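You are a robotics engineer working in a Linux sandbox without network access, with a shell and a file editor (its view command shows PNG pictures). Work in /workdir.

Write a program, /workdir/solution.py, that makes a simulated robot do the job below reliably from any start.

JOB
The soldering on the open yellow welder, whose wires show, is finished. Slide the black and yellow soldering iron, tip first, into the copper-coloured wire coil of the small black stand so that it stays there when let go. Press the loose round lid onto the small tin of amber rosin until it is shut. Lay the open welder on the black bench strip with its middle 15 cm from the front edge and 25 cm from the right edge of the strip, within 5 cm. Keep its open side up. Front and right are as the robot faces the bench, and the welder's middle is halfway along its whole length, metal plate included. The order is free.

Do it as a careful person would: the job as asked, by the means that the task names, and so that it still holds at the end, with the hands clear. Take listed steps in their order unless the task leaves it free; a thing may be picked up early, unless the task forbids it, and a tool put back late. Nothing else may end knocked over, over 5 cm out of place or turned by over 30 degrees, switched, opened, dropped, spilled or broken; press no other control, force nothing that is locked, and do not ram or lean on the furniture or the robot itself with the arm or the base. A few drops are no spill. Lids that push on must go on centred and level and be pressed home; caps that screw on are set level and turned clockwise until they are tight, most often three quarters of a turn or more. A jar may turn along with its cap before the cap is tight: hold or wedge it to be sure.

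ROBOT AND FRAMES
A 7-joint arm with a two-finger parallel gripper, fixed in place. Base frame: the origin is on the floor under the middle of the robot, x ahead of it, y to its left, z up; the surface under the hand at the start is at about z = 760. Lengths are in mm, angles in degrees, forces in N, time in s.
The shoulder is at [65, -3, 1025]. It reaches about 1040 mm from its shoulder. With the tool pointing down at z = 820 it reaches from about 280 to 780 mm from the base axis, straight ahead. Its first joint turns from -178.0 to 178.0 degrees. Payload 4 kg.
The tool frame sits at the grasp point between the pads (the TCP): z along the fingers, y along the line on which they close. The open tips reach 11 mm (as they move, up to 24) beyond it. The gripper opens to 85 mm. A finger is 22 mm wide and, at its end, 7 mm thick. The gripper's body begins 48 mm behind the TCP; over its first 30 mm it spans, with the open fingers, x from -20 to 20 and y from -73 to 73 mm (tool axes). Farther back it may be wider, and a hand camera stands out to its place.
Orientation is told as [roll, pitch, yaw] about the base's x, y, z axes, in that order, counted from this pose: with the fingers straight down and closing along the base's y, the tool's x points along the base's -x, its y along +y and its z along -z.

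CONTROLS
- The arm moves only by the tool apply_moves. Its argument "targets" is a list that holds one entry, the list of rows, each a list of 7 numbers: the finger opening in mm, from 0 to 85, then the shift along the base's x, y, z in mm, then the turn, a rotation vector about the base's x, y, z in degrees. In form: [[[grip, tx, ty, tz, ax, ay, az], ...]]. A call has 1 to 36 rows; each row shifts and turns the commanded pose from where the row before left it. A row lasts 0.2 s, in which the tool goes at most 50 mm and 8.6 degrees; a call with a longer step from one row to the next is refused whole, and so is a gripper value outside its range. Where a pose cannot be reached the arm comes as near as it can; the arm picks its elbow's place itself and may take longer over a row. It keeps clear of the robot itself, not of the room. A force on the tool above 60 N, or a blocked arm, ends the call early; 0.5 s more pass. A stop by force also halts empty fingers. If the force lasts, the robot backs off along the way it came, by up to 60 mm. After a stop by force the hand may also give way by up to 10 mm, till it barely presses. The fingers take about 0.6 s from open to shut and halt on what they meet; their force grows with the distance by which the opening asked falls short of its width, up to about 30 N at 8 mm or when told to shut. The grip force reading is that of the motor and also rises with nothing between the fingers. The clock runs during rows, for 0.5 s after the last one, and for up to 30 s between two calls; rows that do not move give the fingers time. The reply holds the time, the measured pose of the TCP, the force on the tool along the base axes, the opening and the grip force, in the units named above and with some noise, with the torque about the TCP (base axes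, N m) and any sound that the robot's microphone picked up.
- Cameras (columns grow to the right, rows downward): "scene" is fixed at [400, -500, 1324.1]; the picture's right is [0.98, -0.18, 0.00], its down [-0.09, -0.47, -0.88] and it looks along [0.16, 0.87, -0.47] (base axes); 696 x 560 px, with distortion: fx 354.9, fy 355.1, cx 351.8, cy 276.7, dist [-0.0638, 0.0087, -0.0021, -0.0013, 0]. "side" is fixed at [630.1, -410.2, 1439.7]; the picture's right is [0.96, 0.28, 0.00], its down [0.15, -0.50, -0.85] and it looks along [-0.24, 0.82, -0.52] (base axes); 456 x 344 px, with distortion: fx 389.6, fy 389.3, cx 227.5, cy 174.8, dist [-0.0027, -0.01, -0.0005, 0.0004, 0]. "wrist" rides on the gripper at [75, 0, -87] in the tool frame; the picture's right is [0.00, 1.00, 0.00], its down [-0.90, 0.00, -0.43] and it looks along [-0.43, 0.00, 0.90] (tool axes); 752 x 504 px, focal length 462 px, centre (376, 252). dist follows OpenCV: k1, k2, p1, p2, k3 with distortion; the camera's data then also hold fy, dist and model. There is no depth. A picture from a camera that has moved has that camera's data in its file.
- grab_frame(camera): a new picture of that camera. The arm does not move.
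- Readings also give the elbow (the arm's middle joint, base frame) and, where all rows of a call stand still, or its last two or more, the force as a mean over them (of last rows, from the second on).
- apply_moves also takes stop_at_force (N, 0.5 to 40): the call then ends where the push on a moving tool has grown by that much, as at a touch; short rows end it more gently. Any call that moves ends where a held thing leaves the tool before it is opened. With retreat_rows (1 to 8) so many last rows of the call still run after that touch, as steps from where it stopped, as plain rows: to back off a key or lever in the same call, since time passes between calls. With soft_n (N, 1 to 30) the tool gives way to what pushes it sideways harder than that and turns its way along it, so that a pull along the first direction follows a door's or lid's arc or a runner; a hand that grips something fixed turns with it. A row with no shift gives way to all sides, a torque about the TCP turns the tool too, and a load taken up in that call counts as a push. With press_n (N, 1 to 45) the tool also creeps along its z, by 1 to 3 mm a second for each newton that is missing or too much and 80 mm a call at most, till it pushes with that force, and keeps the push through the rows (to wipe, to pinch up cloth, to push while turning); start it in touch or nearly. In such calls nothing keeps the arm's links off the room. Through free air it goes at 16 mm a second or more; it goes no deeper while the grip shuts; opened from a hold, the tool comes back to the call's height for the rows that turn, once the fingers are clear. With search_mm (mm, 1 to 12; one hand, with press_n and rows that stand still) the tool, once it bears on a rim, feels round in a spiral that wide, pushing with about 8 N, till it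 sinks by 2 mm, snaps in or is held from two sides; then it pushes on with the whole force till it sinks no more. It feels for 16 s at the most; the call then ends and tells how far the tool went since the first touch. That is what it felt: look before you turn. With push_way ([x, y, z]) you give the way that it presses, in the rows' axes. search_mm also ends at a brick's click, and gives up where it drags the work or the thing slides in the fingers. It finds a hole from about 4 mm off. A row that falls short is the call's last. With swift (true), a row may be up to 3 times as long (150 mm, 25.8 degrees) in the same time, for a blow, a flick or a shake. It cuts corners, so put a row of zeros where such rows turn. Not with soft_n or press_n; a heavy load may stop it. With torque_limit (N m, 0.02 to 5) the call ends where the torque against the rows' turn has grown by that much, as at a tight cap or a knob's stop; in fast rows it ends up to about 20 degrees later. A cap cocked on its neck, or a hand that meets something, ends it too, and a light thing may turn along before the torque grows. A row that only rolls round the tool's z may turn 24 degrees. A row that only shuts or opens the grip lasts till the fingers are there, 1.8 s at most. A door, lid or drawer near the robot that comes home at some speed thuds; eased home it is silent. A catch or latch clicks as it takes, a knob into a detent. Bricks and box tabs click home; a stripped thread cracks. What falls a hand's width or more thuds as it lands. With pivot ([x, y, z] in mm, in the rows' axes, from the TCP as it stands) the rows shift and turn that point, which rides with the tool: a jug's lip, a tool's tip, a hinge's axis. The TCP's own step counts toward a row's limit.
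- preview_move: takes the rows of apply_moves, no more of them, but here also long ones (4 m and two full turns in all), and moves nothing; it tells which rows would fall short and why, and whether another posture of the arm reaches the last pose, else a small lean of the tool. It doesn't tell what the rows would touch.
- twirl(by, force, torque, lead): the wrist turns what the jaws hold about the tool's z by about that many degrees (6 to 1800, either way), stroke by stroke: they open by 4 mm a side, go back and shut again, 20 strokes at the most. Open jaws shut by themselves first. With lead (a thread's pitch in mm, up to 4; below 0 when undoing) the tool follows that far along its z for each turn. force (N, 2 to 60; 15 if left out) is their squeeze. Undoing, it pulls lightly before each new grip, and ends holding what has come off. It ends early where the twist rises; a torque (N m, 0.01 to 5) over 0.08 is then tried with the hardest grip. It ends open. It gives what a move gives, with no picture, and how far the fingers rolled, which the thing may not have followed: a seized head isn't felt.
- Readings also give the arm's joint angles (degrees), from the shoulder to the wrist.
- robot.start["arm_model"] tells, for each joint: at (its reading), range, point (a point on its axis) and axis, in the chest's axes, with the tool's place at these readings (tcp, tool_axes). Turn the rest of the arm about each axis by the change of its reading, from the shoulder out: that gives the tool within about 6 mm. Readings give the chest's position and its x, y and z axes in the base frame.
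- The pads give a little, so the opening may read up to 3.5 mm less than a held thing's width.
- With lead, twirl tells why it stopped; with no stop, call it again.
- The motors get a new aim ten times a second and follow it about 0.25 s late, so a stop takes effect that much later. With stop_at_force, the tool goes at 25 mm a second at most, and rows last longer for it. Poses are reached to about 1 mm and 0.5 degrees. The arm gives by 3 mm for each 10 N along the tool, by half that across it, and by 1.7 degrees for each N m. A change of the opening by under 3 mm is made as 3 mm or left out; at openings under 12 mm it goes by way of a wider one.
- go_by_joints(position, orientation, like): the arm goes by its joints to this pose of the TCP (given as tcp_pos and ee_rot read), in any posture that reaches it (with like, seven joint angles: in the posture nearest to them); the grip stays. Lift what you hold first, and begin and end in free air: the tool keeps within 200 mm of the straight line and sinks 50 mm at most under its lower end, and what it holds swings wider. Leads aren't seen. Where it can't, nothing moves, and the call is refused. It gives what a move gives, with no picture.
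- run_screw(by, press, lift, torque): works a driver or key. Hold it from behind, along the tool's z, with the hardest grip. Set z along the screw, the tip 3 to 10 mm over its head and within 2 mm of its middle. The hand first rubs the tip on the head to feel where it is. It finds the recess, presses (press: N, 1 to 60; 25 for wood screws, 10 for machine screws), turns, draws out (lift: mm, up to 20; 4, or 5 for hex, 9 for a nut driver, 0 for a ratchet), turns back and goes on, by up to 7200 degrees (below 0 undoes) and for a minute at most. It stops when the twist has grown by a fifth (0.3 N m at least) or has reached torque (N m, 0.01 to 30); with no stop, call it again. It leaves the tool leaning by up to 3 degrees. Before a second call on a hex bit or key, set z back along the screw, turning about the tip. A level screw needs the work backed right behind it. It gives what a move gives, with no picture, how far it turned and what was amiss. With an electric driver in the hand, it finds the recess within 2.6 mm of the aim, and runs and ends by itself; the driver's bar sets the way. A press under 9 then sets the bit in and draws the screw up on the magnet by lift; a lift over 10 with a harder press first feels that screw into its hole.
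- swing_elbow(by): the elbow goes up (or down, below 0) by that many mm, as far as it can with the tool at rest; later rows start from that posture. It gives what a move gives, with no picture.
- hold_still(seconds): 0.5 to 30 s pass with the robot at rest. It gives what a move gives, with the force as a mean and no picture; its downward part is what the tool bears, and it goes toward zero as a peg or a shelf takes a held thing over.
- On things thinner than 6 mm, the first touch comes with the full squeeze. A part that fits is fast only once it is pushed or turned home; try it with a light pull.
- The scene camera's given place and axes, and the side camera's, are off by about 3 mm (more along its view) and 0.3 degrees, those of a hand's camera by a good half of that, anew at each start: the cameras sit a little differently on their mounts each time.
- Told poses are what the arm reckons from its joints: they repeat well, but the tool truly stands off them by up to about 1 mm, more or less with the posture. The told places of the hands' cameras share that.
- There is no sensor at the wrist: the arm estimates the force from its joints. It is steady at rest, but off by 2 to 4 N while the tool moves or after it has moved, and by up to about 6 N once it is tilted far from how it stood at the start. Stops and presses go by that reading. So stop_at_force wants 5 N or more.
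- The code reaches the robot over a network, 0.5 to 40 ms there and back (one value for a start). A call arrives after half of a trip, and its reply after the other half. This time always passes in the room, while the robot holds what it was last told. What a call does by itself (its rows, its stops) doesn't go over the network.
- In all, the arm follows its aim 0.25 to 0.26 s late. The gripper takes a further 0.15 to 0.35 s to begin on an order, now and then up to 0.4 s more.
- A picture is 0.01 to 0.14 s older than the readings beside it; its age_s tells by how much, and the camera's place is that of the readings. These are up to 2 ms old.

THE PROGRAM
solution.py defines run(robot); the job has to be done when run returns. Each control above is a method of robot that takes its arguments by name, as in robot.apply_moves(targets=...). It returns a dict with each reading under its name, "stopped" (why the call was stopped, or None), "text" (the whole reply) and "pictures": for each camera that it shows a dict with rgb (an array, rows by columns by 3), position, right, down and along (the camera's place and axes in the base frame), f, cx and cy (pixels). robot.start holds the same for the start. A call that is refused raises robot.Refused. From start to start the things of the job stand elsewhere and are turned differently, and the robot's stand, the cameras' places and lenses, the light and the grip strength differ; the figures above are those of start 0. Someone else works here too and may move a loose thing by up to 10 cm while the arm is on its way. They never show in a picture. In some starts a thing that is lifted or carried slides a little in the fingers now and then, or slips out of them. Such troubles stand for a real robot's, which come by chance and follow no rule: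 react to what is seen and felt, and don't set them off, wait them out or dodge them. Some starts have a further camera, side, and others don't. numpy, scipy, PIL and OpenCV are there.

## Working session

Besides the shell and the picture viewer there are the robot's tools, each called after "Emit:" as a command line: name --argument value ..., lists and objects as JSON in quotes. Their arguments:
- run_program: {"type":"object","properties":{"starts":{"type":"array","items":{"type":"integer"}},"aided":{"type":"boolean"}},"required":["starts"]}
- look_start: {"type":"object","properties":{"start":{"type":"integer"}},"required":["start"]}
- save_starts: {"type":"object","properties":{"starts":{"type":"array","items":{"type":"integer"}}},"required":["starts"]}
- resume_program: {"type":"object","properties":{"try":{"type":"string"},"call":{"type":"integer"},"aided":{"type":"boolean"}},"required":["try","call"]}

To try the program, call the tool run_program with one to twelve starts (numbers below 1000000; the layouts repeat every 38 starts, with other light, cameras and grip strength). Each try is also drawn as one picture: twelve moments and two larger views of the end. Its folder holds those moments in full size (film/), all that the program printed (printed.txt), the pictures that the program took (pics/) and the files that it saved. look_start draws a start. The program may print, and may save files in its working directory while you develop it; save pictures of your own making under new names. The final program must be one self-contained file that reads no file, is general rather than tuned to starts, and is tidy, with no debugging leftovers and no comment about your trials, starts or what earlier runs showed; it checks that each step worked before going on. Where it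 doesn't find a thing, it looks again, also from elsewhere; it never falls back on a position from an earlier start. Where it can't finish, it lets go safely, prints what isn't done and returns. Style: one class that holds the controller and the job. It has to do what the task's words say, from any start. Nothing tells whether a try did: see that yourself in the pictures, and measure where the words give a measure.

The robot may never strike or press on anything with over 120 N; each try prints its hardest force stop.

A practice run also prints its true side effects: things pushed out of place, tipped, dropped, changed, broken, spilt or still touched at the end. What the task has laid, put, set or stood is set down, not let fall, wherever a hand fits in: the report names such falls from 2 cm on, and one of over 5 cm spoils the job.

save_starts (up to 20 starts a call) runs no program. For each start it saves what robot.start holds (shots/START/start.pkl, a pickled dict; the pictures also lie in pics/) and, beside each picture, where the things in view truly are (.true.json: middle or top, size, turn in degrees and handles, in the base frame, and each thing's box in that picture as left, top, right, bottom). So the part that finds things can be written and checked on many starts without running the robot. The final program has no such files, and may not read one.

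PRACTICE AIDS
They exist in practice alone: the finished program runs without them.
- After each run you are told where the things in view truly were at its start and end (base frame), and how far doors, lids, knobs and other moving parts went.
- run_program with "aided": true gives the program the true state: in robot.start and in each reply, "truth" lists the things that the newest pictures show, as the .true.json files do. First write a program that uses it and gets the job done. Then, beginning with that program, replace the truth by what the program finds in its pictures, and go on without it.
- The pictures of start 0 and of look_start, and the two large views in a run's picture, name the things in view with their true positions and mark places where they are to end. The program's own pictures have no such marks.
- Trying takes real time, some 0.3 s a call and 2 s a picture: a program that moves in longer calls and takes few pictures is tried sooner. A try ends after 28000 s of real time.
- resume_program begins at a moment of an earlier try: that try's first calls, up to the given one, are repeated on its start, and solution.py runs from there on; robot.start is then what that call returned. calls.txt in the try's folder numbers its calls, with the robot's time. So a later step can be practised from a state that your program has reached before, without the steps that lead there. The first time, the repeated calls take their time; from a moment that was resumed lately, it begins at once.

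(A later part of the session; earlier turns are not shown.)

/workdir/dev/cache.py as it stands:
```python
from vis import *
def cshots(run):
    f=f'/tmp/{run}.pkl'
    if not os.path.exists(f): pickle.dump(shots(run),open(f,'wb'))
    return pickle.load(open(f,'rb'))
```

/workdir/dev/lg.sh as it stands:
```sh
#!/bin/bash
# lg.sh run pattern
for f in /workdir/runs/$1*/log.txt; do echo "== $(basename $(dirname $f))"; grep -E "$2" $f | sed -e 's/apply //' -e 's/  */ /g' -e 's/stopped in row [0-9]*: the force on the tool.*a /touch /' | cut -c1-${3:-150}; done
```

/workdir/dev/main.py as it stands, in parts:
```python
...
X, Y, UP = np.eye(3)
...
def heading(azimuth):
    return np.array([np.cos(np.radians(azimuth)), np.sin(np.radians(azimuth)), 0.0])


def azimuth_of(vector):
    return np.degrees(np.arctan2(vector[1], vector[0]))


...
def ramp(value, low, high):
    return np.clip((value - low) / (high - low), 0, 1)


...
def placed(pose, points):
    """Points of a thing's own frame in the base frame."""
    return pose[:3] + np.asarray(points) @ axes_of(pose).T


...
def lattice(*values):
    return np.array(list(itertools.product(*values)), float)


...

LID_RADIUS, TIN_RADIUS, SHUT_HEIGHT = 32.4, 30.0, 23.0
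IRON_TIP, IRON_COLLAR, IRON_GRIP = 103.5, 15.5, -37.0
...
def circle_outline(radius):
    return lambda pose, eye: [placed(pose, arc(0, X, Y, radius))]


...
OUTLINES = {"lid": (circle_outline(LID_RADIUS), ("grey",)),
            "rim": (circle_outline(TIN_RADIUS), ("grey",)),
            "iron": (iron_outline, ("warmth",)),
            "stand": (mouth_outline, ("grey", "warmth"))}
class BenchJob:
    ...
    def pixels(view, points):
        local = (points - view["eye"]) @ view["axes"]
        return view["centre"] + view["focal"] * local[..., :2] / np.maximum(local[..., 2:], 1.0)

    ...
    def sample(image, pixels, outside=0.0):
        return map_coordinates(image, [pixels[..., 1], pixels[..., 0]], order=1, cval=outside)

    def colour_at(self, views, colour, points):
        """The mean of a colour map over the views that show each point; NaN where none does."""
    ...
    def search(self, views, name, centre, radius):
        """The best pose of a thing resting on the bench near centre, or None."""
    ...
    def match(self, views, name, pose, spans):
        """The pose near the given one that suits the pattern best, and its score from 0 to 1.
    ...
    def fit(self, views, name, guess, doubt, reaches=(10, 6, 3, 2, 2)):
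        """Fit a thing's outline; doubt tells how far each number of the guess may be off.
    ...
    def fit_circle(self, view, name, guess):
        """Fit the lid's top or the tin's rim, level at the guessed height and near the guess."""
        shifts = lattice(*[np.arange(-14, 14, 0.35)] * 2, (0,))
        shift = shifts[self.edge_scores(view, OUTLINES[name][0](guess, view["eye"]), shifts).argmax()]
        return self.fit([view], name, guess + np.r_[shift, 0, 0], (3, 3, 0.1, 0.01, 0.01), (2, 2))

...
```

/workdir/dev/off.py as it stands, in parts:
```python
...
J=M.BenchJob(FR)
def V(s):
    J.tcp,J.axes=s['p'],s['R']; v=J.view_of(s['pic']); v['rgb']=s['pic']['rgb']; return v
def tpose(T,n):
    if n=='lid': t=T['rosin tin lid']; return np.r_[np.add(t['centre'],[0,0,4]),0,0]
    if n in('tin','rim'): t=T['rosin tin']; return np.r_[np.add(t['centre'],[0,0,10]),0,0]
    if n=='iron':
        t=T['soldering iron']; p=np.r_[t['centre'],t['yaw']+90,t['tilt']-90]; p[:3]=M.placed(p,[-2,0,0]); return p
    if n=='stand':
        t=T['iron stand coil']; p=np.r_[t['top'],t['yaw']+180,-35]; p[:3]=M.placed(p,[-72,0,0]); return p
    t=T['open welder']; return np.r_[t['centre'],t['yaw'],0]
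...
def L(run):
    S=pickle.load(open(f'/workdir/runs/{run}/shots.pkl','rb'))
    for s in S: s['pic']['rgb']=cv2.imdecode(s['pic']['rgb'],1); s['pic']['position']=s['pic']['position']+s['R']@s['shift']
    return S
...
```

View /workdir/pics/a.png

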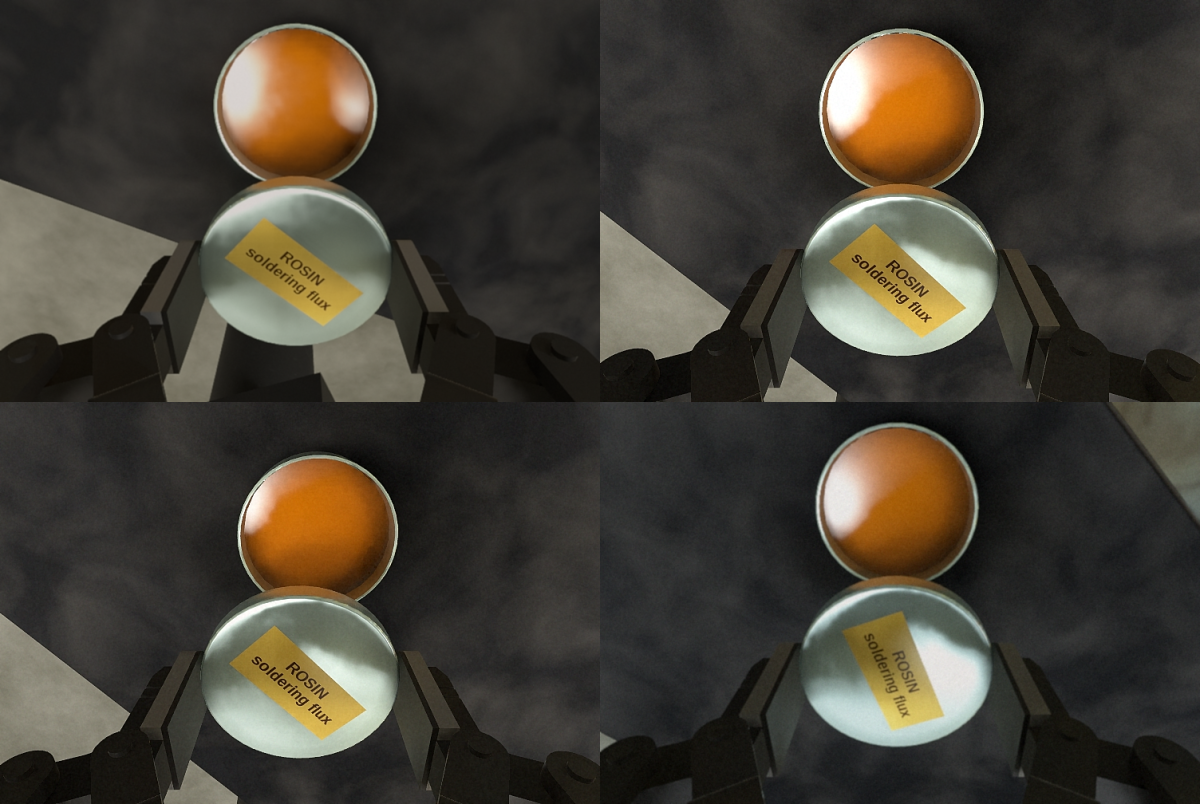

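```bash
cd /workdir/dev; cat > t14.py <<'E'
from off import *
np.set_printoptions(precision=2)
G=M.lattice(*[np.arange(-30,30.01,0.25)]*2,(0,)); n=int(np.sqrt(len(G)))
def label(v,p):
    w=J.colour_at([v],'warmth',G+p[:3]).reshape(n,n); w[(np.linalg.norm(G,axis=1)>28).reshape(n,n)]=np.nan
    lo,hi=np.nanpercentile(w,(30,85)); m=(w>(lo+hi)/2).astype(np.uint8)
    c=max(cv2.findContours(m,0,1)[0],key=cv2.contourArea); mo=cv2.moments(c)
    return p[:2]+np.array([mo['m01'],mo['m10']])/mo['m00']*0.25-30, np.sort(cv2.minAreaRect(c)[1])*0.25, mo['m00']/16
for r in ['007_start1','008_start3','008_start8','008_start15','008_start27']:
    S=L(r); print(r)
    for i,s in enumerate(S[:32]):
        T=s['truth']
        if s['tag'].endswith('take_lid') or s['tag'].startswith('measure_lid') or s['tag'].endswith('view_from'):
            t=tpose(T,'lid')
            if T['rosin tin lid']['tilt']>1: continue
            v=V(s); out=[]
            for R in (32.4,32.0,31.6):
                M.OUTLINES['lid']=(M.circle_outline(R),('grey',))
                p,sh=J.fit_circle(v,'lid',t+[5,-7,0,0,0]); out.append('%s %.2f'%(((p-t)[:3]@s['R'])[:2],sh))
            c,sz,a=label(v,t)
            print('  ',i,s['tag'][-9:],t[2],*out,'| label',(np.r_[c-t[:2],0]@s['R'])[:2],sz,round(a))
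E
python3 t14.py
```

```text
007_start1
   6 look_from 768.0 [ 0.3  -0.51] 1.00 [ 0.53 -0.4 ] 1.00 [ 0.57 -1.18] 0.48 | label [-2.25  1.85] [18.38 42.07] 614
   8 /take_lid 768.0 [0.66 0.23] 0.97 [0.42 0.04] 0.80 [ 0.66 -0.45] 0.58 | label [ 0.73 -0.72] [20.33 44.19] 828
   9 view_from 817.0 [ 0.18 -0.08] 0.72 [0.08 0.04] 0.67 [-0.46 -0.01] 0.58 | label [-0.23 -0.07] [20.13 44.42] 876
   11 look_from 784.0 [0.33 0.59] 1.00 [0.59 0.8 ] 0.75 [ 0.37 -0.2 ] 0.47 | label [-1.67  2.89] [19.17 42.5 ] 687
   13 look_from 783.0 [-0.29  0.36] 1.00 [-0.05  0.32] 1.00 [ 0.15 -0.26] 0.45 | label [-2.46  2.81] [18.94 42.52] 670
008_start3
   6 look_from 768.0 [-0.01  0.52] 1.00 [0.24 0.48] 1.00 [ 0.21 -0.01] 0.60 | label [-1.76  1.95] [19.25 43.  ] 693
   8 /take_lid 768.0 [0.08 0.38] 0.93 [0.43 0.46] 1.00 [0.03 0.  ] 0.72 | label [0.12 0.23] [20. 44.] 860
   9 view_from 818.0 [0.06 0.44] 0.88 [0.68 0.43] 0.90 [0.06 0.33] 0.88 | label [-0.2   0.38] [20.14 44.2 ] 867
   10 view_from 818.0 [ 0.07 -0.23] 0.88 [-0.3  -0.27] 0.73 [-0.01 -0.29] 0.85 | label [-0.37 -0.29] [20.24 44.35] 873
   11 view_from 819.0 [0.23 0.45] 0.72 [0.5 0.4] 0.70 [1.18 0.12] 0.55 | label [0.07 0.27] [20.04 44.09] 860
   12 view_from 819.0 [-0.5   0.44] 0.80 [0.11 0.47] 0.90 [0.51 0.2 ] 0.50 | label [-0.61  0.4 ] [20.06 43.97] 860
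   14 look_from 783.0 [-0.08  0.02] 1.00 [0.1 0. ] 1.00 [0.41 0.46] 0.55 | label [-3.33  0.43] [16.39 43.58] 552
   16 look_from 783.0 [0.25 0.81] 1.00 [0.41 0.83] 1.00 [0.78 1.32] 0.50 | label [-3.31  1.59] [18.49 41.96] 483
008_start8
   6 look_from 768.0 [0.55 0.76] 1.00 [0.75 0.75] 1.00 [0.7  0.14] 0.48 | label [-2.6   1.92] [16.09 42.25] 531
   8 /take_lid 768.0 [0.32 0.71] 0.95 [0.39 0.85] 0.83 [0.26 0.41] 0.72 | label [ 0.48 -0.61] [20.15 44.02] 802
   9 view_from 818.0 [0.26 0.71] 0.37 [0.8  0.68] 0.82 [0.22 0.62] 0.87 | label [0.23 0.61] [20.01 43.91] 860
   11 look_from 784.0 [1.16 0.73] 0.95 [0.92 0.8 ] 0.80 [0.76 0.24] 0.63 | label [ 7.3  -1.08] [15.54 45.44] 396
   13 look_from 783.0 [-0.13  0.59] 1.00 [-0.01  0.72] 1.00 [-0.51  0.15] 0.62 | label [ 4.94 -0.57] [14.7 44.8] 459
008_start15
   6 look_from 768.0 [ 0.07 -0.28] 1.00 [ 0.31 -0.09] 0.87 [ 0.19 -1.05] 0.47 | label [-2.15  0.69] [18.89 40.87] 520
   8 /take_lid 768.0 [0.09 0.06] 1.00 [0.5  0.15] 0.90 [ 0.63 -0.54] 0.42 | label [ 0.69 -1.12] [20.68 46.85] 799
   9 view_from 817.0 [0.08 0.19] 0.82 [0.51 0.13] 0.78 [0.   0.05] 0.70 | label [ 0.15 -0.09] [20.39 44.03] 861
   10 view_from 817.0 [-0.09 -0.08] 0.83 [ 0.41 -0.09] 0.83 [-0.19 -0.14] 0.73 | label [ 0.07 -0.42] [20.39 44.03] 858
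   11 view_from 819.0 [-0.18 -0.44] 0.85 [-0.15 -0.37] 0.65 [-0.12 -0.65] 0.68 | label [ 0.22 -0.88] [20.52 44.1 ] 858
   13 look_from 784.0 [0.01 0.11] 1.00 [-0.03 -0.16] 0.68 [-0.01 -0.68] 0.42 | label [14.88  0.03] [28.05 51.75] 879
   15 look_from 784.0 [-0.16 -0.45] 1.00 [-0.14 -0.68] 0.73 [0.54 0.02] 0.47 | label [13.65  0.63] [33.25 53.3 ] 986
   17 look_from 783.0 [-0.    0.29] 1.00 [0.21 0.47] 0.90 [0.58 0.86] 0.48 | label [14.76  1.28] [32.43 51.61] 889
008_start27
   6 look_from 768.0 [-0.68 -0.38] 1.00 [-0.5  -0.42] 1.00 [-0.16  0.08] 0.58 | label [-2.83  0.76] [18.5  43.25] 655
   8 /take_lid 768.0 [-0.36 -0.15] 0.50 [-0.24 -0.48] 0.87 [-0.19 -0.78] 0.77 | label [-0.24 -1.14] [19.75 43.5 ] 811
   9 view_from 818.0 [ 0.02 -0.76] 0.28 [ 0.45 -0.89] 0.77 [ 0.15 -0.91] 0.67 | label [ 0.24 -1.05] [19.87 43.62] 839
   10 view_from 818.0 [-0.14 -0.56] 0.30 [-0.7  -0.96] 0.42 [-0.14 -0.79] 0.77 | label [-0.02 -0.86] [19.98 43.74] 843
   17 look_from 768.0 [-0.55 -0.37] 0.80 [-0.32 -0.53] 1.00 [-0.24 -0.19] 0.68 | label [  9.64 -11.06] [22.94 25.35] 250
   19 /take_lid 768.0 [-0.57 -0.73] 0.42 [ 0.35 -0.54] 0.83 [ 0.28 -0.75] 0.83 | label [ 2.33 -5.02] [20.24 43.8 ] 578
   20 view_from 818.0 [ 0.82 -0.4 ] 0.28 [ 0.16 -1.04] 0.42 [ 0.72 -0.88] 0.83 | label [ 0.86 -0.88] [20.05 43.78] 843
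   27 look_from 768.0 [-0.88 -0.75] 0.95 [-0.73 -0.88] 1.00 [-0.62 -0.48] 0.68 | label [ 0.86 -2.63] [21.87 55.7 ] 397
   29 /take_lid 768.0 [-0.63 -0.76] 0.42 [ 0.32 -0.65] 0.80 [ 0.21 -0.84] 0.87 | label [ 1.45 -3.69] [20.03 44.15] 606
   30 view_from 818.0 [ 0.5  -0.35] 0.27 [ 0.91 -0.7 ] 0.68 [ 0.72 -0.75] 0.75 | label [ 0.67 -0.94] [19.79 43.71] 839
```

```bash
cd /workdir/dev; cat > t15.py <<'E'
from off import *
from main import *
from scipy.optimize import minimize
np.set_printoptions(precision=1)
FACE = lattice(np.arange(-25, 25.1, 0.5), np.arange(-13, 13.1, 0.5), (0,))
INSET = ([22, 10] - np.abs(FACE[:, :2])).min(1)
FACE,LABEL=FACE[INSET<3],ramp(INSET[INSET<3],-0.5,0.5)
def fitl(view,expected):
    def pose_of(s): return expected + np.r_[s[0]*heading(expected[3]) + s[1]*UP, 0, s[2]]
    def un(s):
        pts=placed(pose_of(s),placed(np.array([0,0,0,s[3],0]),FACE))
        return 1-np.corrcoef(LABEL,J.sample(view['warmth'],J.pixels(view,pts)))[0,1]
    s=min(lattice((-6,-3,0,3,6),(0,),(0,),range(0,180,10)),key=un)
    for _ in range(2):
        b=minimize(un,s,method='Nelder-Mead',options=dict(initial_simplex=s+3*np.eye(5,4),xatol=0.03)); s=b.x
    return s,1-b.fun
for r in ['007_start1','008_start3','008_start8','008_start15','008_start27']:
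    S=L(r); print(r)
    for i,s in enumerate(S[:32]):
        T=s['truth']
        if s['tag'].endswith('take_lid') or s['tag'].endswith('view_from'):
            v=V(s); e=s['held'] if s['held'] is not None else np.r_[tpose(T,'lid')[:3],azimuth_of(s['R'][:,0]),0]
            t0=time.time(); a,c=fitl(v,e); d=np.r_[-3*heading(e[3])+4*UP,0,10]; b,c2=fitl(v,e+d)
            print('  ',i,s['tag'][-9:],T['rosin tin lid']['tilt'],a,'%.2f'%c,b+[-3,4,10,0],'%.2f'%c2,'%.2fs'%(time.time()-t0))
E
python3 t15.py
```

```text
007_start1
   8 /take_lid 0 [ 0.9  0.7  0.9 47.8] 0.87 [ 0.9  0.7  0.9 47.8] 0.87 0.18s
   9 view_from 0 [-0.4 -0.6 -1.2 48.2] 0.98 [-0.4 -0.5 -1.2 48.2] 0.98 0.18s
008_start3
   8 /take_lid 0 [-0.9 -2.  -2.1 43. ] 0.96 [-0.9 -2.  -2.2 43. ] 0.96 0.18s
   9 view_from 0 [ 0.1  1.4  1.9 41.8] 0.95 [ 0.1  1.4  1.9 41.8] 0.95 0.17s
   10 view_from 0 [ 1.4  3.2  4.4 40.7] 0.91 [ 1.4  3.2  4.4 40.7] 0.91 0.17s
   11 view_from 0 [-1.7 -2.4 -4.4 43.9] 0.95 [-1.7 -2.4 -4.4 43.9] 0.95 0.19s
   12 view_from 0 [-1.  -1.  -2.1 43.1] 0.97 [-1.  -1.  -2.1 43.1] 0.97 0.19s
008_start8
   8 /take_lid 0 [-1.4 -3.8 -4.6 52.6] 0.86 [-1.4 -3.8 -4.6 52.6] 0.86 0.21s
   9 view_from 0 [-0.2  0.4  0.5 51.3] 0.98 [-0.2  0.3  0.5 51.3] 0.98 0.16s
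008_start15
   8 /take_lid 0 [ 0.4  0.6  1.1 41.1] 0.80 [ 0.4  0.5  1.1 41.2] 0.80 0.18s
   9 view_from 0 [ 0.7  1.5  2.3 40.6] 0.94 [ 0.7  1.5  2.3 40.6] 0.94 0.19s
   10 view_from 0 [ 0.8  1.5  2.9 40.4] 0.91 [ 0.8  1.5  2.8 40.5] 0.91 0.17s
   11 view_from 0 [ 0.3  0.7  1.3 40.8] 0.89 [ 0.3  0.7  1.3 40.8] 0.89 0.20s
008_start27
   8 /take_lid 0 [ 1.1  3.4  4.7 45.1] 0.87 [ 1.1  3.4  4.7 45.1] 0.87 0.22s
   9 view_from 0 [-0.1 -0.5  0.9 46.2] 0.95 [-0.1 -0.5  0.9 46.2] 0.95 0.18s
   10 view_from 0 [-0.4 -1.6 -0.7 46.8] 0.96 [-0.4 -1.6 -0.7 46.8] 0.96 0.20s
   15 /take_lid 12 [ 4.3  5.4  0.9 44.1] 0.62 [ 4.3  5.4  0.9 44.1] 0.62 0.18s
   19 /take_lid 0 [ 2.4  4.2  3.5 37. ] 0.69 [ 2.4  4.2  3.5 37. ] 0.69 0.17s
   20 view_from 0 [-0.7 -1.8 -0.6 37. ] 0.96 [-0.7 -1.8 -0.6 37. ] 0.96 0.18s
   25 /take_lid 10 [ 2.7  3.2 -3.9 39. ] 0.57 [ 2.7  3.2 -3.9 39. ] 0.57 0.21s
   29 /take_lid 0 [ 3.   5.6  4.3 20.1] 0.69 [ 3.   5.6  4.3 20.1] 0.69 0.16s
   30 view_from 0 [ 0.3 -0.3  0.8 19.9] 0.91 [ 0.3 -0.3  0.8 19.9] 0.91 0.17s
```

```bash
cd /workdir/dev; sed -i 's/SHUT_HEIGHT = 32.4, 30.0/SHUT_HEIGHT = 32.0, 30.0/' main.py; cat > t16.py <<'E'
from off import *
from main import *
np.set_printoptions(precision=1)
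for r in ['007_start1','008_start3','008_start8','008_start15','008_start27']:
    S=L(r); print(r)
    for i,s in enumerate(S[:32]):
        if s['tag'].endswith('view_from'):
            v=V(s); e=s['held']; out=[]
            for d in ([0,0,0,0,0],[0,0,2,0,0],[0,0,0,0,4],[0,0,0,0,-4]):
                p,sh=J.fit_circle(v,'lid',e+d); out.append('%s %.2f'%(((p-e)[:3]@s['R'])[:2],sh))
            p,sh=J.fit([v],'lid',e,(1,1,1,0.01,0.01),(3,2,2)); out.append('| %s %.2f'%(((p-e)[:3]@s['R']),sh))
            print('  ',i,*out)
E
python3 t16.py
```

```text
007_start1
   9 [0.3 0.4] 0.77 [ 1.5 -0.1] 0.42 [-1.7  0.4] 0.48 [2.6 0.2] 0.57 | [ 0.3  0.4 -0.1] 0.80
008_start3
   9 [ 0.2 -0.4] 0.90 [ 0.9 -0.4] 0.43 [-2.4 -0.4] 0.57 [ 2.1 -0.4] 0.60 | [-0.8 -0.4  0.4] 0.72
   10 [ 0.6 -0.8] 0.90 [ 1.1 -0.8] 0.55 [-2.  -0.9] 0.55 [ 2.3 -0.9] 0.57 | [-0.6 -0.8  0.3] 0.82
   11 [-0.2  0.6] 0.73 [1.4 0.5] 0.60 [-1.7  0.6] 0.47 [2.4 0.5] 0.60 | [-0.6  0.5  0.5] 0.88
   12 [-0.3  0.3] 0.67 [1.5 0.7] 0.58 [-1.9  0.3] 0.50 [2.4 0.2] 0.57 | [-0.6  0.2  0.5] 0.82
008_start8
   9 [ 0.5 -0.2] 0.70 [1.2 0.1] 0.60 [-2.3 -0.1] 0.60 [ 2.3 -0.2] 0.50 | [-0.6 -0.1  0.4] 0.78
008_start15
   9 [-0.3 -0.2] 0.73 [ 1.2 -0. ] 0.77 [-2.4 -0.1] 0.65 [ 2.2 -0.2] 0.52 | [-0.4 -0.2  0.1] 0.75
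   10 [-0.2 -0.2] 0.68 [ 1.3 -0.1] 0.47 [-1.9 -0.1] 0.55 [ 2.5 -0.4] 0.55 | [-0.4 -0.3  0.3] 0.78
   11 [-0.2  0.2] 0.68 [1.3 0.3] 0.70 [-2.3  0.4] 0.53 [2.1 0. ] 0.47 | [-0.   0.2 -0.3] 0.63
008_start27
   9 [-0.1 -0.4] 0.47 [1.7 0.1] 0.27 [-0.8 -0.4] 0.38 [ 2.9 -0.1] 0.68 | [-0.6 -0.2  1.4] 0.85
   10 [ 0.2 -0.1] 0.43 [2.6 1.1] 0.42 [-0.5 -0.2] 0.35 [3.2 0.2] 0.65 | [-0.3  0.   1.5] 0.87
   20 [0.9 0.1] 0.75 [3.6 0.6] 0.43 [-0.9 -0.2] 0.48 [3.  0.1] 0.73 | [-0.6 -0.1  1.6] 0.88
   30 [ 1.  -0.3] 0.67 [4.3 0.6] 0.20 [-0.8  0.2] 0.55 [ 3.  -0.2] 0.65 | [-0.4 -0.4  1.6] 0.75
```

```bash
cd /workdir/dev; cat > t17.py <<'E'
from off import *
from main import *
np.set_printoptions(precision=1)
for r in ['007_start1','008_start3','008_start8','008_start15','008_start27']:
    S=L(r); print(r)
    for i,s in enumerate(S[:43]):
        if s['tag'].startswith('measure_lid'):
            T=s['truth']; wide,near=V(S[i-1]),V(s); t=tpose(T,'lid')
            rough=J.search([wide],'lid',t,170)
            guess, score = J.match([wide, near], "lid", np.r_[rough[:3] + 9 * UP, 0, 0], (6, 6, 15, 0, 0))
            fits = [J.fit([wide, near], "lid", np.r_[guess[:3], azimuth, 0], (5, 5, 5, 0.01, 3)) for azimuth in (0, 45, 90, 135)]
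            lid, share = max(fits, key=lambda fit: fit[1])
            print('  ',i,t[2],T['rosin tin lid']['tilt'],'%.2f'%score,(lid-t)[:3],'%.2f'%share,'z',np.array([f[0][2] for f in fits]),'el',np.array([f[0][4] for f in fits]))
E
python3 t17.py
```

```text
007_start1
   6 768.0 0 1.00 [-0.2  0.8  0.6] 0.88 z [768.6 768.6 768.6 768.7] el [-1.4 -1.2 -0.9 -0.5]
   11 784.0 0 1.00 [0.9 0.  0.5] 0.85 z [784.5 784.5 784.6 784.7] el [-1.8 -1.3 -1.  -0.5]
   13 783.0 0 1.00 [ 0.3 -0.2  0.7] 0.87 z [783.7 783.7 783.7 783.8] el [-1.4 -1.1 -0.9 -0.6]
   35 783.0 0 0.84 [ 0.  -0.   0.8] 0.78 z [783.8 783.8 783.8 783.8] el [-0.4 -0.5 -0.4 -0.4]
008_start3
   6 768.0 0 1.00 [ 0.3 -0.4  0. ] 1.00 z [768.  768.  768.1 768. ] el [-0.4 -0.2  0.1  0.4]
   14 783.0 0 0.99 [0.2 0.1 0.6] 1.00 z [783.6 783.6 783.6 783.6] el [-0.1 -0.2  0.2  0.4]
   16 783.0 0 1.00 [ 0.7 -0.6  0.6] 1.00 z [783.6 783.7 783.7 783.7] el [-0.4 -0.3  0.   0.6]
   38 783.0 0 0.99 [ 0.6 -0.4  0.5] 1.00 z [783.5 783.5 783.5 783.5] el [-0.3 -0.1  0.3  0.5]
008_start8
   6 768.0 0 1.00 [1.  0.3 0.6] 0.93 z [768.5 768.5 768.5 768.6] el [-0.6 -0.4 -0.3  0. ]
   11 784.0 0 0.99 [1.2 0.8 0.8] 0.87 z [784.7 784.7 784.8 784.9] el [-2.2 -1.8 -1.5 -0.9]
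   13 783.0 0 1.00 [ 0.6 -0.2  1.2] 1.00 z [784.2 784.2 784.3 784.3] el [-0.8 -0.9 -0.6  0. ]
   39 783.0 0 1.00 [ 0.5 -0.2  0.9] 0.88 z [783.6 783.7 783.8 783.9] el [-2.2 -1.9 -1.2 -0.6]
008_start15
   6 768.0 0 1.00 [-0.1  0.5  1. ] 0.98 z [768.9 768.9 768.9 769. ] el [-1.3 -1.1 -0.9 -0.5]
   13 784.0 0 0.99 [0.2 0.1 1.3] 0.86 z [785.1 785.1 785.2 785.3] el [-1.8 -1.4 -1.2  0. ]
   15 784.0 0 0.99 [-0.2  0.4  1.6] 0.93 z [785.4 785.4 785.5 785.6] el [-1.  -0.8 -0.3  0.5]
   17 783.0 0 0.99 [0.5 0.2 1.6] 0.92 z [784.6 784.6 784.6 784.6] el [-0.6 -0.2  0.1  0.9]
   39 783.0 0 0.99 [0.5 0.1 1.5] 0.93 z [784.4 784.4 784.5 784.5] el [-1.  -0.7 -0.4  0.6]
008_start27
   6 768.0 0 1.00 [-0.6  0.3  0.1] 0.97 z [768.1 768.1 768.2 768.1] el [-0.8 -0.6 -0.2  1. ]
   12 786.0 12 0.90 [-0.8  1.3 -0.1] 0.75 z [783.2 784.8 785.9 783.2] el [-3.2 -7.8 -8.8 -1.3]
   14 786.0 12 0.90 [-0.5  1.3  0.5] 0.82 z [784.2 785.6 786.5 783.7] el [-2.6 -7.7 -9.4 -0. ]
   17 768.0 0 0.99 [-0.6  0.4 -0.1] 0.99 z [767.8 767.9 767.9 767.8] el [-0.4  0.5  1.3  0.9]
   22 786.0 10 0.89 [-1.5  0.7  0.3] 0.84 z [784.9 785.5 786.3 784.3] el [-2.6 -5.6 -8.2 -0.6]
   24 786.0 10 0.89 [-1.3  0.6 -0. ] 0.78 z [784.7 785.3 786.  785.3] el [-2.4 -5.5 -7.7 -2.3]
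   27 768.0 0 0.99 [-0.9  0.6  0.2] 1.00 z [768.3 768.3 768.2 768.2] el [0.4 0.6 1.  0.3]
   32 787.0 5 0.99 [-0.9  0.5 -0.1] 0.88 z [786.5 786.7 786.9 786.7] el [-3.6 -2.5 -0.9  1.3]
   34 787.0 5 0.99 [-0.4  0.8 -0.5] 0.85 z [786.5 786.8 787.  786.8] el [-4.5 -4.1 -1.5  1.5]
   36 787.0 5 0.99 [-1.1  1.  -0.2] 0.84 z [786.3 786.5 786.8 786.6] el [-4.5 -3.7 -1.3  1.4]
   38 787.0 5 0.99 [-1.5  1.1 -0.1] 0.86 z [786.4 786.6 786.9 786.8] el [-3.9 -5.7 -1.2  0.9]
   40 787.0 5 0.99 [-1.4  0.9 -0.1] 0.84 z [786.4 786.6 786.9 786.7] el [-4.7 -3.7 -1.6  1.6]
   42 787.0 5 0.98 [-1.5  0.5 -0.2] 0.83 z [786.5 786.6 786.9 786.8] el [-2.6 -6.6 -0.8  1. ]
```

```bash
cd /workdir/dev; ./lg.sh '00[78]' 'press_|snap' 125 | sed -e 's/ q \[[^]]*\]*//' | head -60; grep -h -i -B1 snap ../runs/00[3456]*/printed.txt ../runs/00[56]*/log.txt 2>/dev/null | cut -c1-170 | head -30
```

```text
== 007_start1
41 55.2 shut_tin/put_lid_on/press_down [234.7 472.3 797.2] F [-1. -3.3 14.5] w 64.5
52 68.4 press_lid/hover/move [234.9 476.9 885.1] F [ 0.8 -0.5 0.7] w 0.0
53 69.8 press_lid/hover/move [235. 476.5 817.5] F [-0.9 0.6 0.7] w 0.0
54 70.7 press_lid/settle/move [234.2 476.8 815.5] F [-0.3 0.3 0.8] w 0.0
55 72.4 shut_tin/press_lid/move [234.4 477.1 808.3] F [-0.4 -0.9 1.8] w 0.0 !! touch []
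56 75.3 shut_tin/press_lid/press_down [234.7 478.1 806.3] F [ -4.9 -12. 44.5] w 0.0 !! None ['heard:sna
57 77.1 shut_tin/press_lid/move [234.5 476.5 852. ] F [-0.3 0.6 -0.8] w 0.0
== 008_start15
39 49.9 shut_tin/put_lid_on/press_down [147.9 680.4 798.1] F [ 0.2 -1.1 6.8] w 65.5
46 57.1 shut_tin/put_lid_on/press_down [152. 670.8 794.3] F [-0.3 -0.9 6. ] w 65.5
47 58.4 shut_tin/put_lid_on/press_down [152.1 671.1 794.2] F [-0.9 -5.2 15.5] w 65.5
58 72.0 press_lid/hover/move [152.4 670.5 884.7] F [2.3 0.1 2.5] w 0.0
59 73.3 press_lid/hover/move [152.5 671.2 817.7] F [ 1.7 -1.2 1.2] w 0.0
60 75.4 press_lid/feel/move [152.7 672. 808.1] F [ 0.9 -1.1 2.8] w 0.0 !! touch []
61 77.1 press_lid/feel/move [152.6 672. 807.8] F [ 1.5 -1.7 11.9] w 0.0
72 90.7 press_lid/hover/move [151.1 669.2 885.2] F [ 2. -0.8 0. ] w 0.0
73 92.0 press_lid/hover/move [151.1 669.1 818. ] F [ 2.3 -1.8 -0.6] w 0.0
74 93.7 press_lid/feel/move [150.9 669.6 808.4] F [ 3.4 -3. 2.1] w 0.0 !! touch []
75 95.6 press_lid/feel/move [151.1 670.1 808.4] F [ 3.1 -3.1 2.4] w 0.0 !! touch []
76 98.5 shut_tin/press_lid/press_down [151.5 673.6 806.8] F [ 1.2 -16.4 45.2] w 0.0 !! None ['heard
77 100.2 shut_tin/press_lid/move [151.3 670. 842.9] F [ 2.9 -0.4 2.7] w 0.0
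== 008_start27
39 52.5 shut_tin/put_lid_on/press_down [573.1 471.2 797. ] F [-1.1 -2.2 8.3] w 64.8
40 53.8 shut_tin/put_lid_on/press_down [573.7 472.1 796.3] F [-2.1 -3. 13.6] w 64.8
89 116.3 shut_tin/put_lid_on/press_down [569.9 472. 797.8] F [-1.5 -1.8 8. ] w 65.5
90 117.6 shut_tin/put_lid_on/press_down [570.4 472.8 797. ] F [-2.5 -2.2 12.6] w 65.5
139 180.6 shut_tin/put_lid_on/press_down [568.3 465.3 797.1] F [0.3 1.2 6.3] w 64.8
140 181.9 shut_tin/put_lid_on/press_down [568.6 466. 795.8] F [-0.9 -0.9 13.9] w 64.8
151 195.7 press_lid/hover/move [568.7 466.9 884.2] F [0.9 1.2 1. ] w 0.0
152 197.0 press_lid/hover/move [568.9 466.6 818.9] F [2. 1.5 0.7] w 0.0
153 198.9 press_lid/feel/move [569.5 467.2 810.3] F [1.5 0.9 3. ] w 0.0 !! touch []
154 201.0 press_lid/feel/move [569.8 466.7 810.1] F [0.1 0.6 2.3] w 0.0 !! touch []
155 203.9 shut_tin/press_lid/press_down [573.1 470.5 809.1] F [-7.4 -7.7 44.8] w 0.0
156 205.7 shut_tin/press_lid/move [569.9 467.3 842.2] F [ 1.5 0.5 -0.4] w 0.0
172 225.4 press_lid/hover/move [566.7 464.4 885. ] F [1.4 0.9 0.6] w 0.0
173 226.8 press_lid/hover/move [567. 464.1 819. ] F [ 1. -0.1 0.1] w 0.0
174 228.7 press_lid/feel/move [567.7 464.6 810.1] F [-0.1 0.2 1.3] w 0.0 !! touch []
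175 230.8 press_lid/feel/move [567.3 464.4 810.2] F [ 0.6 -0.5 1.3] w 0.0 !! touch []
176 233.7 shut_tin/press_lid/press_down [571. 467.8 809.1] F [-7.6 -7.6 45.3] w 0.0
177 235.4 shut_tin/press_lid/move [567.6 464.8 842.7] F [ 1.1 0.8 -1.3] w 0.0
193 254.7 press_lid/hover/move [562.9 461.4 884.3] F [0.6 0.9 1. ] w 0.0
194 256.0 press_lid/hover/move [563.4 461.7 819.1] F [ 1.3 1.3 -0.7] w 0.0
195 257.9 press_lid/feel/move [563.5 461.7 810.3] F [0.8 1.2 0.4] w 0.0 !! touch []
196 260.0 press_lid/feel/move [564.4 461.9 810.3] F [0.8 1.3 0.2] w 0.0 !! touch []
197 262.9 shut_tin/press_lid/press_down [567.5 465. 809.1] F [-7. -6.8 45.3] w 0.0
198 264.6 shut_tin/press_lid/move [564.7 461.9 841.8] F [1.7 1.2 0.1] w 0.0
272 374.2 press_lid/hover/move [560.1 458.5 884.8] F [ 0. 0.5 -0.2] w 0.0
273 375.5 press_lid/hover/move [560.2 458.6 819.3] F [2.3 0.5 2.8] w 0.0
274 377.7 press_lid/feel/move [561.4 459.6 810.2] F [1.5 2.3 1.8] w 0.0 !! touch []
275 379.7 press_lid/feel/move [561.5 459.5 810.1] F [1.2 1.5 2.2] w 0.0 !! touch []
276 382.6 shut_tin/press_lid/press_down [564.8 462.9 808.6] F [-7.3 -6.2 45.1] w 0.0
277 384.3 shut_tin/press_lid/move [562. 460. 842.7] F [1.8 1.6 0. ] w 0.0
293 404.8 press_lid/hover/move [557.4 453.6 884.9] F [1.5 0.6 0. ] w 0.0
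294 406.1 press_lid/hover/move [556.1 453.7 819.3] F [1.6 0.1 0.2] w 0.0
295 408.1 press_lid/feel/move [556.9 454.6 810.1] F [1. 1.3 0.7] w 0.0 !! touch []
296 410.0 press_lid/feel/move [557.3 453.8 809.9] F [0.7 1.9 0.8] w 0.0 !! touch []
297 412.9 shut_tin/press_lid/press_down [560.7 457.2 808.8] F [-9. -7.1 46. ] w 0.0
298 414.7 shut_tin/press_lid/move [558. 453.5 842.8] F [ 2. 0.3 -0.7] w 0.0
314 434.8 press_lid/hover/move [552.2 448.7 884.4] F [ 2.9 1.7 -0.5] w 0.0
34.9 lid down [585.6 435.2 795.1] err [0.9 0.7 7.1] F [-1.1 -0.5 -0.9] w 64.8 35.0 rosin tin lid rel [-0.6 -0.2 15.1] z 780.0 yaw -90.0 tilt 0 !! stopped in row 10: the f
37.0 press [586.5 435.9 794.2] err [ 0.9  0.7 -0.9] F [-4.5 -3.6 12.4] w 64.8 35.3 rosin tin lid rel [-0.4 -0.4 15.2] z 779.0 yaw -90.0 tilt 0 !! None {'heard': 'snap'}
--
!! MOVED rosin tin [117.0, 646.0, 770.0] -90.0 -> [117.0, 651.0, 770.0] -90.0 0 tcp [117.  648.9 806.2]
44.5 press [117.  648.9 806.2] err [ 0.1  5.2 -1.9] F [ -0.4 -10.4  34. ] w 0.0 29.8 rosin tin lid rel [ 1.8 -0.2 27.2] z 779.0 yaw -45.0 tilt 0 !! None {'heard': 'snap'}
--
!! MOVED rosin tin [186.0, 681.0, 770.0] -143.0 -> [187.0, 684.0, 770.0] -143.0 0 tcp [187.3 682.3 806.5]
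46.4 press [187.3 682.3 806.5] err [ 0.6  2.6 -1.5] F [-2.5 -9.  34.4] w 0.0 24.7 rosin tin lid rel [ 1.2 -0.7 27.5] z 779.0 yaw -45.0 tilt 0 !! None {'heard': 'snap'}
--
43.0 touch [271.  367.2 808.1] err [ 0.  -0.9 10.1] F [1.5 0.  0.9] w 0.0 24.0 rosin tin lid rel [ 0.6 -0.3 28.1] z 780.0 yaw -45.0 tilt 0 !! stopped in row 10: the force
45.9 press [271.  367.9 806.4] err [ 0.   0.7 -1.7] F [-3.  -8.4 38.5] w 0.0 24.3 rosin tin lid rel [ 1.3  0.3 27.4] z 779.0 yaw -45.0 tilt 0 !! None {'heard': 'snap'}
--
41.5 touch [235.3 469.5 808.1] err [-0.3 -0.2 10.1] F [ 0.  -0.6  1.6] w 0.0 31.1 rosin tin lid rel [ 1.3 -0.6 28.1] z 780.0 yaw -45.0 tilt 0 !! stopped in row 9: the for
44.5 press [236.1 470.7 806.6] err [ 0.8  1.2 -1.5] F [ -3.7 -11.4  37.6] w 0.0 31.1 rosin tin lid rel [ 1.  -0.3 27.6] z 779.0 yaw -45.0 tilt 0 !! None {'heard': 'snap'}
--
30.3 lid down [149.4 376.8 794.6] err [0.9 0.7 6.6] F [0.6 0.7 1.3] w 65.2 41.7 rosin tin lid rel [-0.9 -0.2 13.6] z 781.0 yaw -45.0 tilt 2 !! stopped in row 8: the force
32.4 press [149.3 376.8 792.7] err [-0.1  0.  -1.9] F [ 0.1 -0.7 12.7] w 65.2 41.8 rosin tin lid rel [-0.9 -0.1 13.7] z 779.0 yaw -45.0 tilt 0 !! None {'heard': 'snap'}
--
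29.5 lid down [451.7 485.8 793.9] err [0.1 1.1 5.9] F [-1.3  0.   0.6] w 65.6 29.5 rosin tin lid rel [-1.1 -0.  13.9] z 780.0 yaw -90.0 tilt 0 !! stopped in row 10: the f
31.6 press [452.3 486.3 792.6] err [ 0.6  0.5 -1.3] F [-2.8 -2.6 12.7] w 65.6 29.6 rosin tin lid rel [-0.5 -0.  13.6] z 779.0 yaw -90.0 tilt 0 !! None {'heard': 'snap'}
--
28.0 go [186.5 677.1 802.7] err [-0.2 -1.7 -0.3] F [-0.3  0.  -0.2] w 64.6 34.5 rosin tin lid rel [ 0.8 -0.7 13.7] z 789.0 yaw -45.0 tilt 0 
30.4 lid down [186.6 677.8 792.9] err [-0.1 -1.   4.9] F [-1.9  0.3 -0.6] w 64.6 35.0 rosin tin lid rel [ 1.1 -0.8 13.9] z 779.0 yaw -45.0 tilt 0 !! stopped in row 9: the
```

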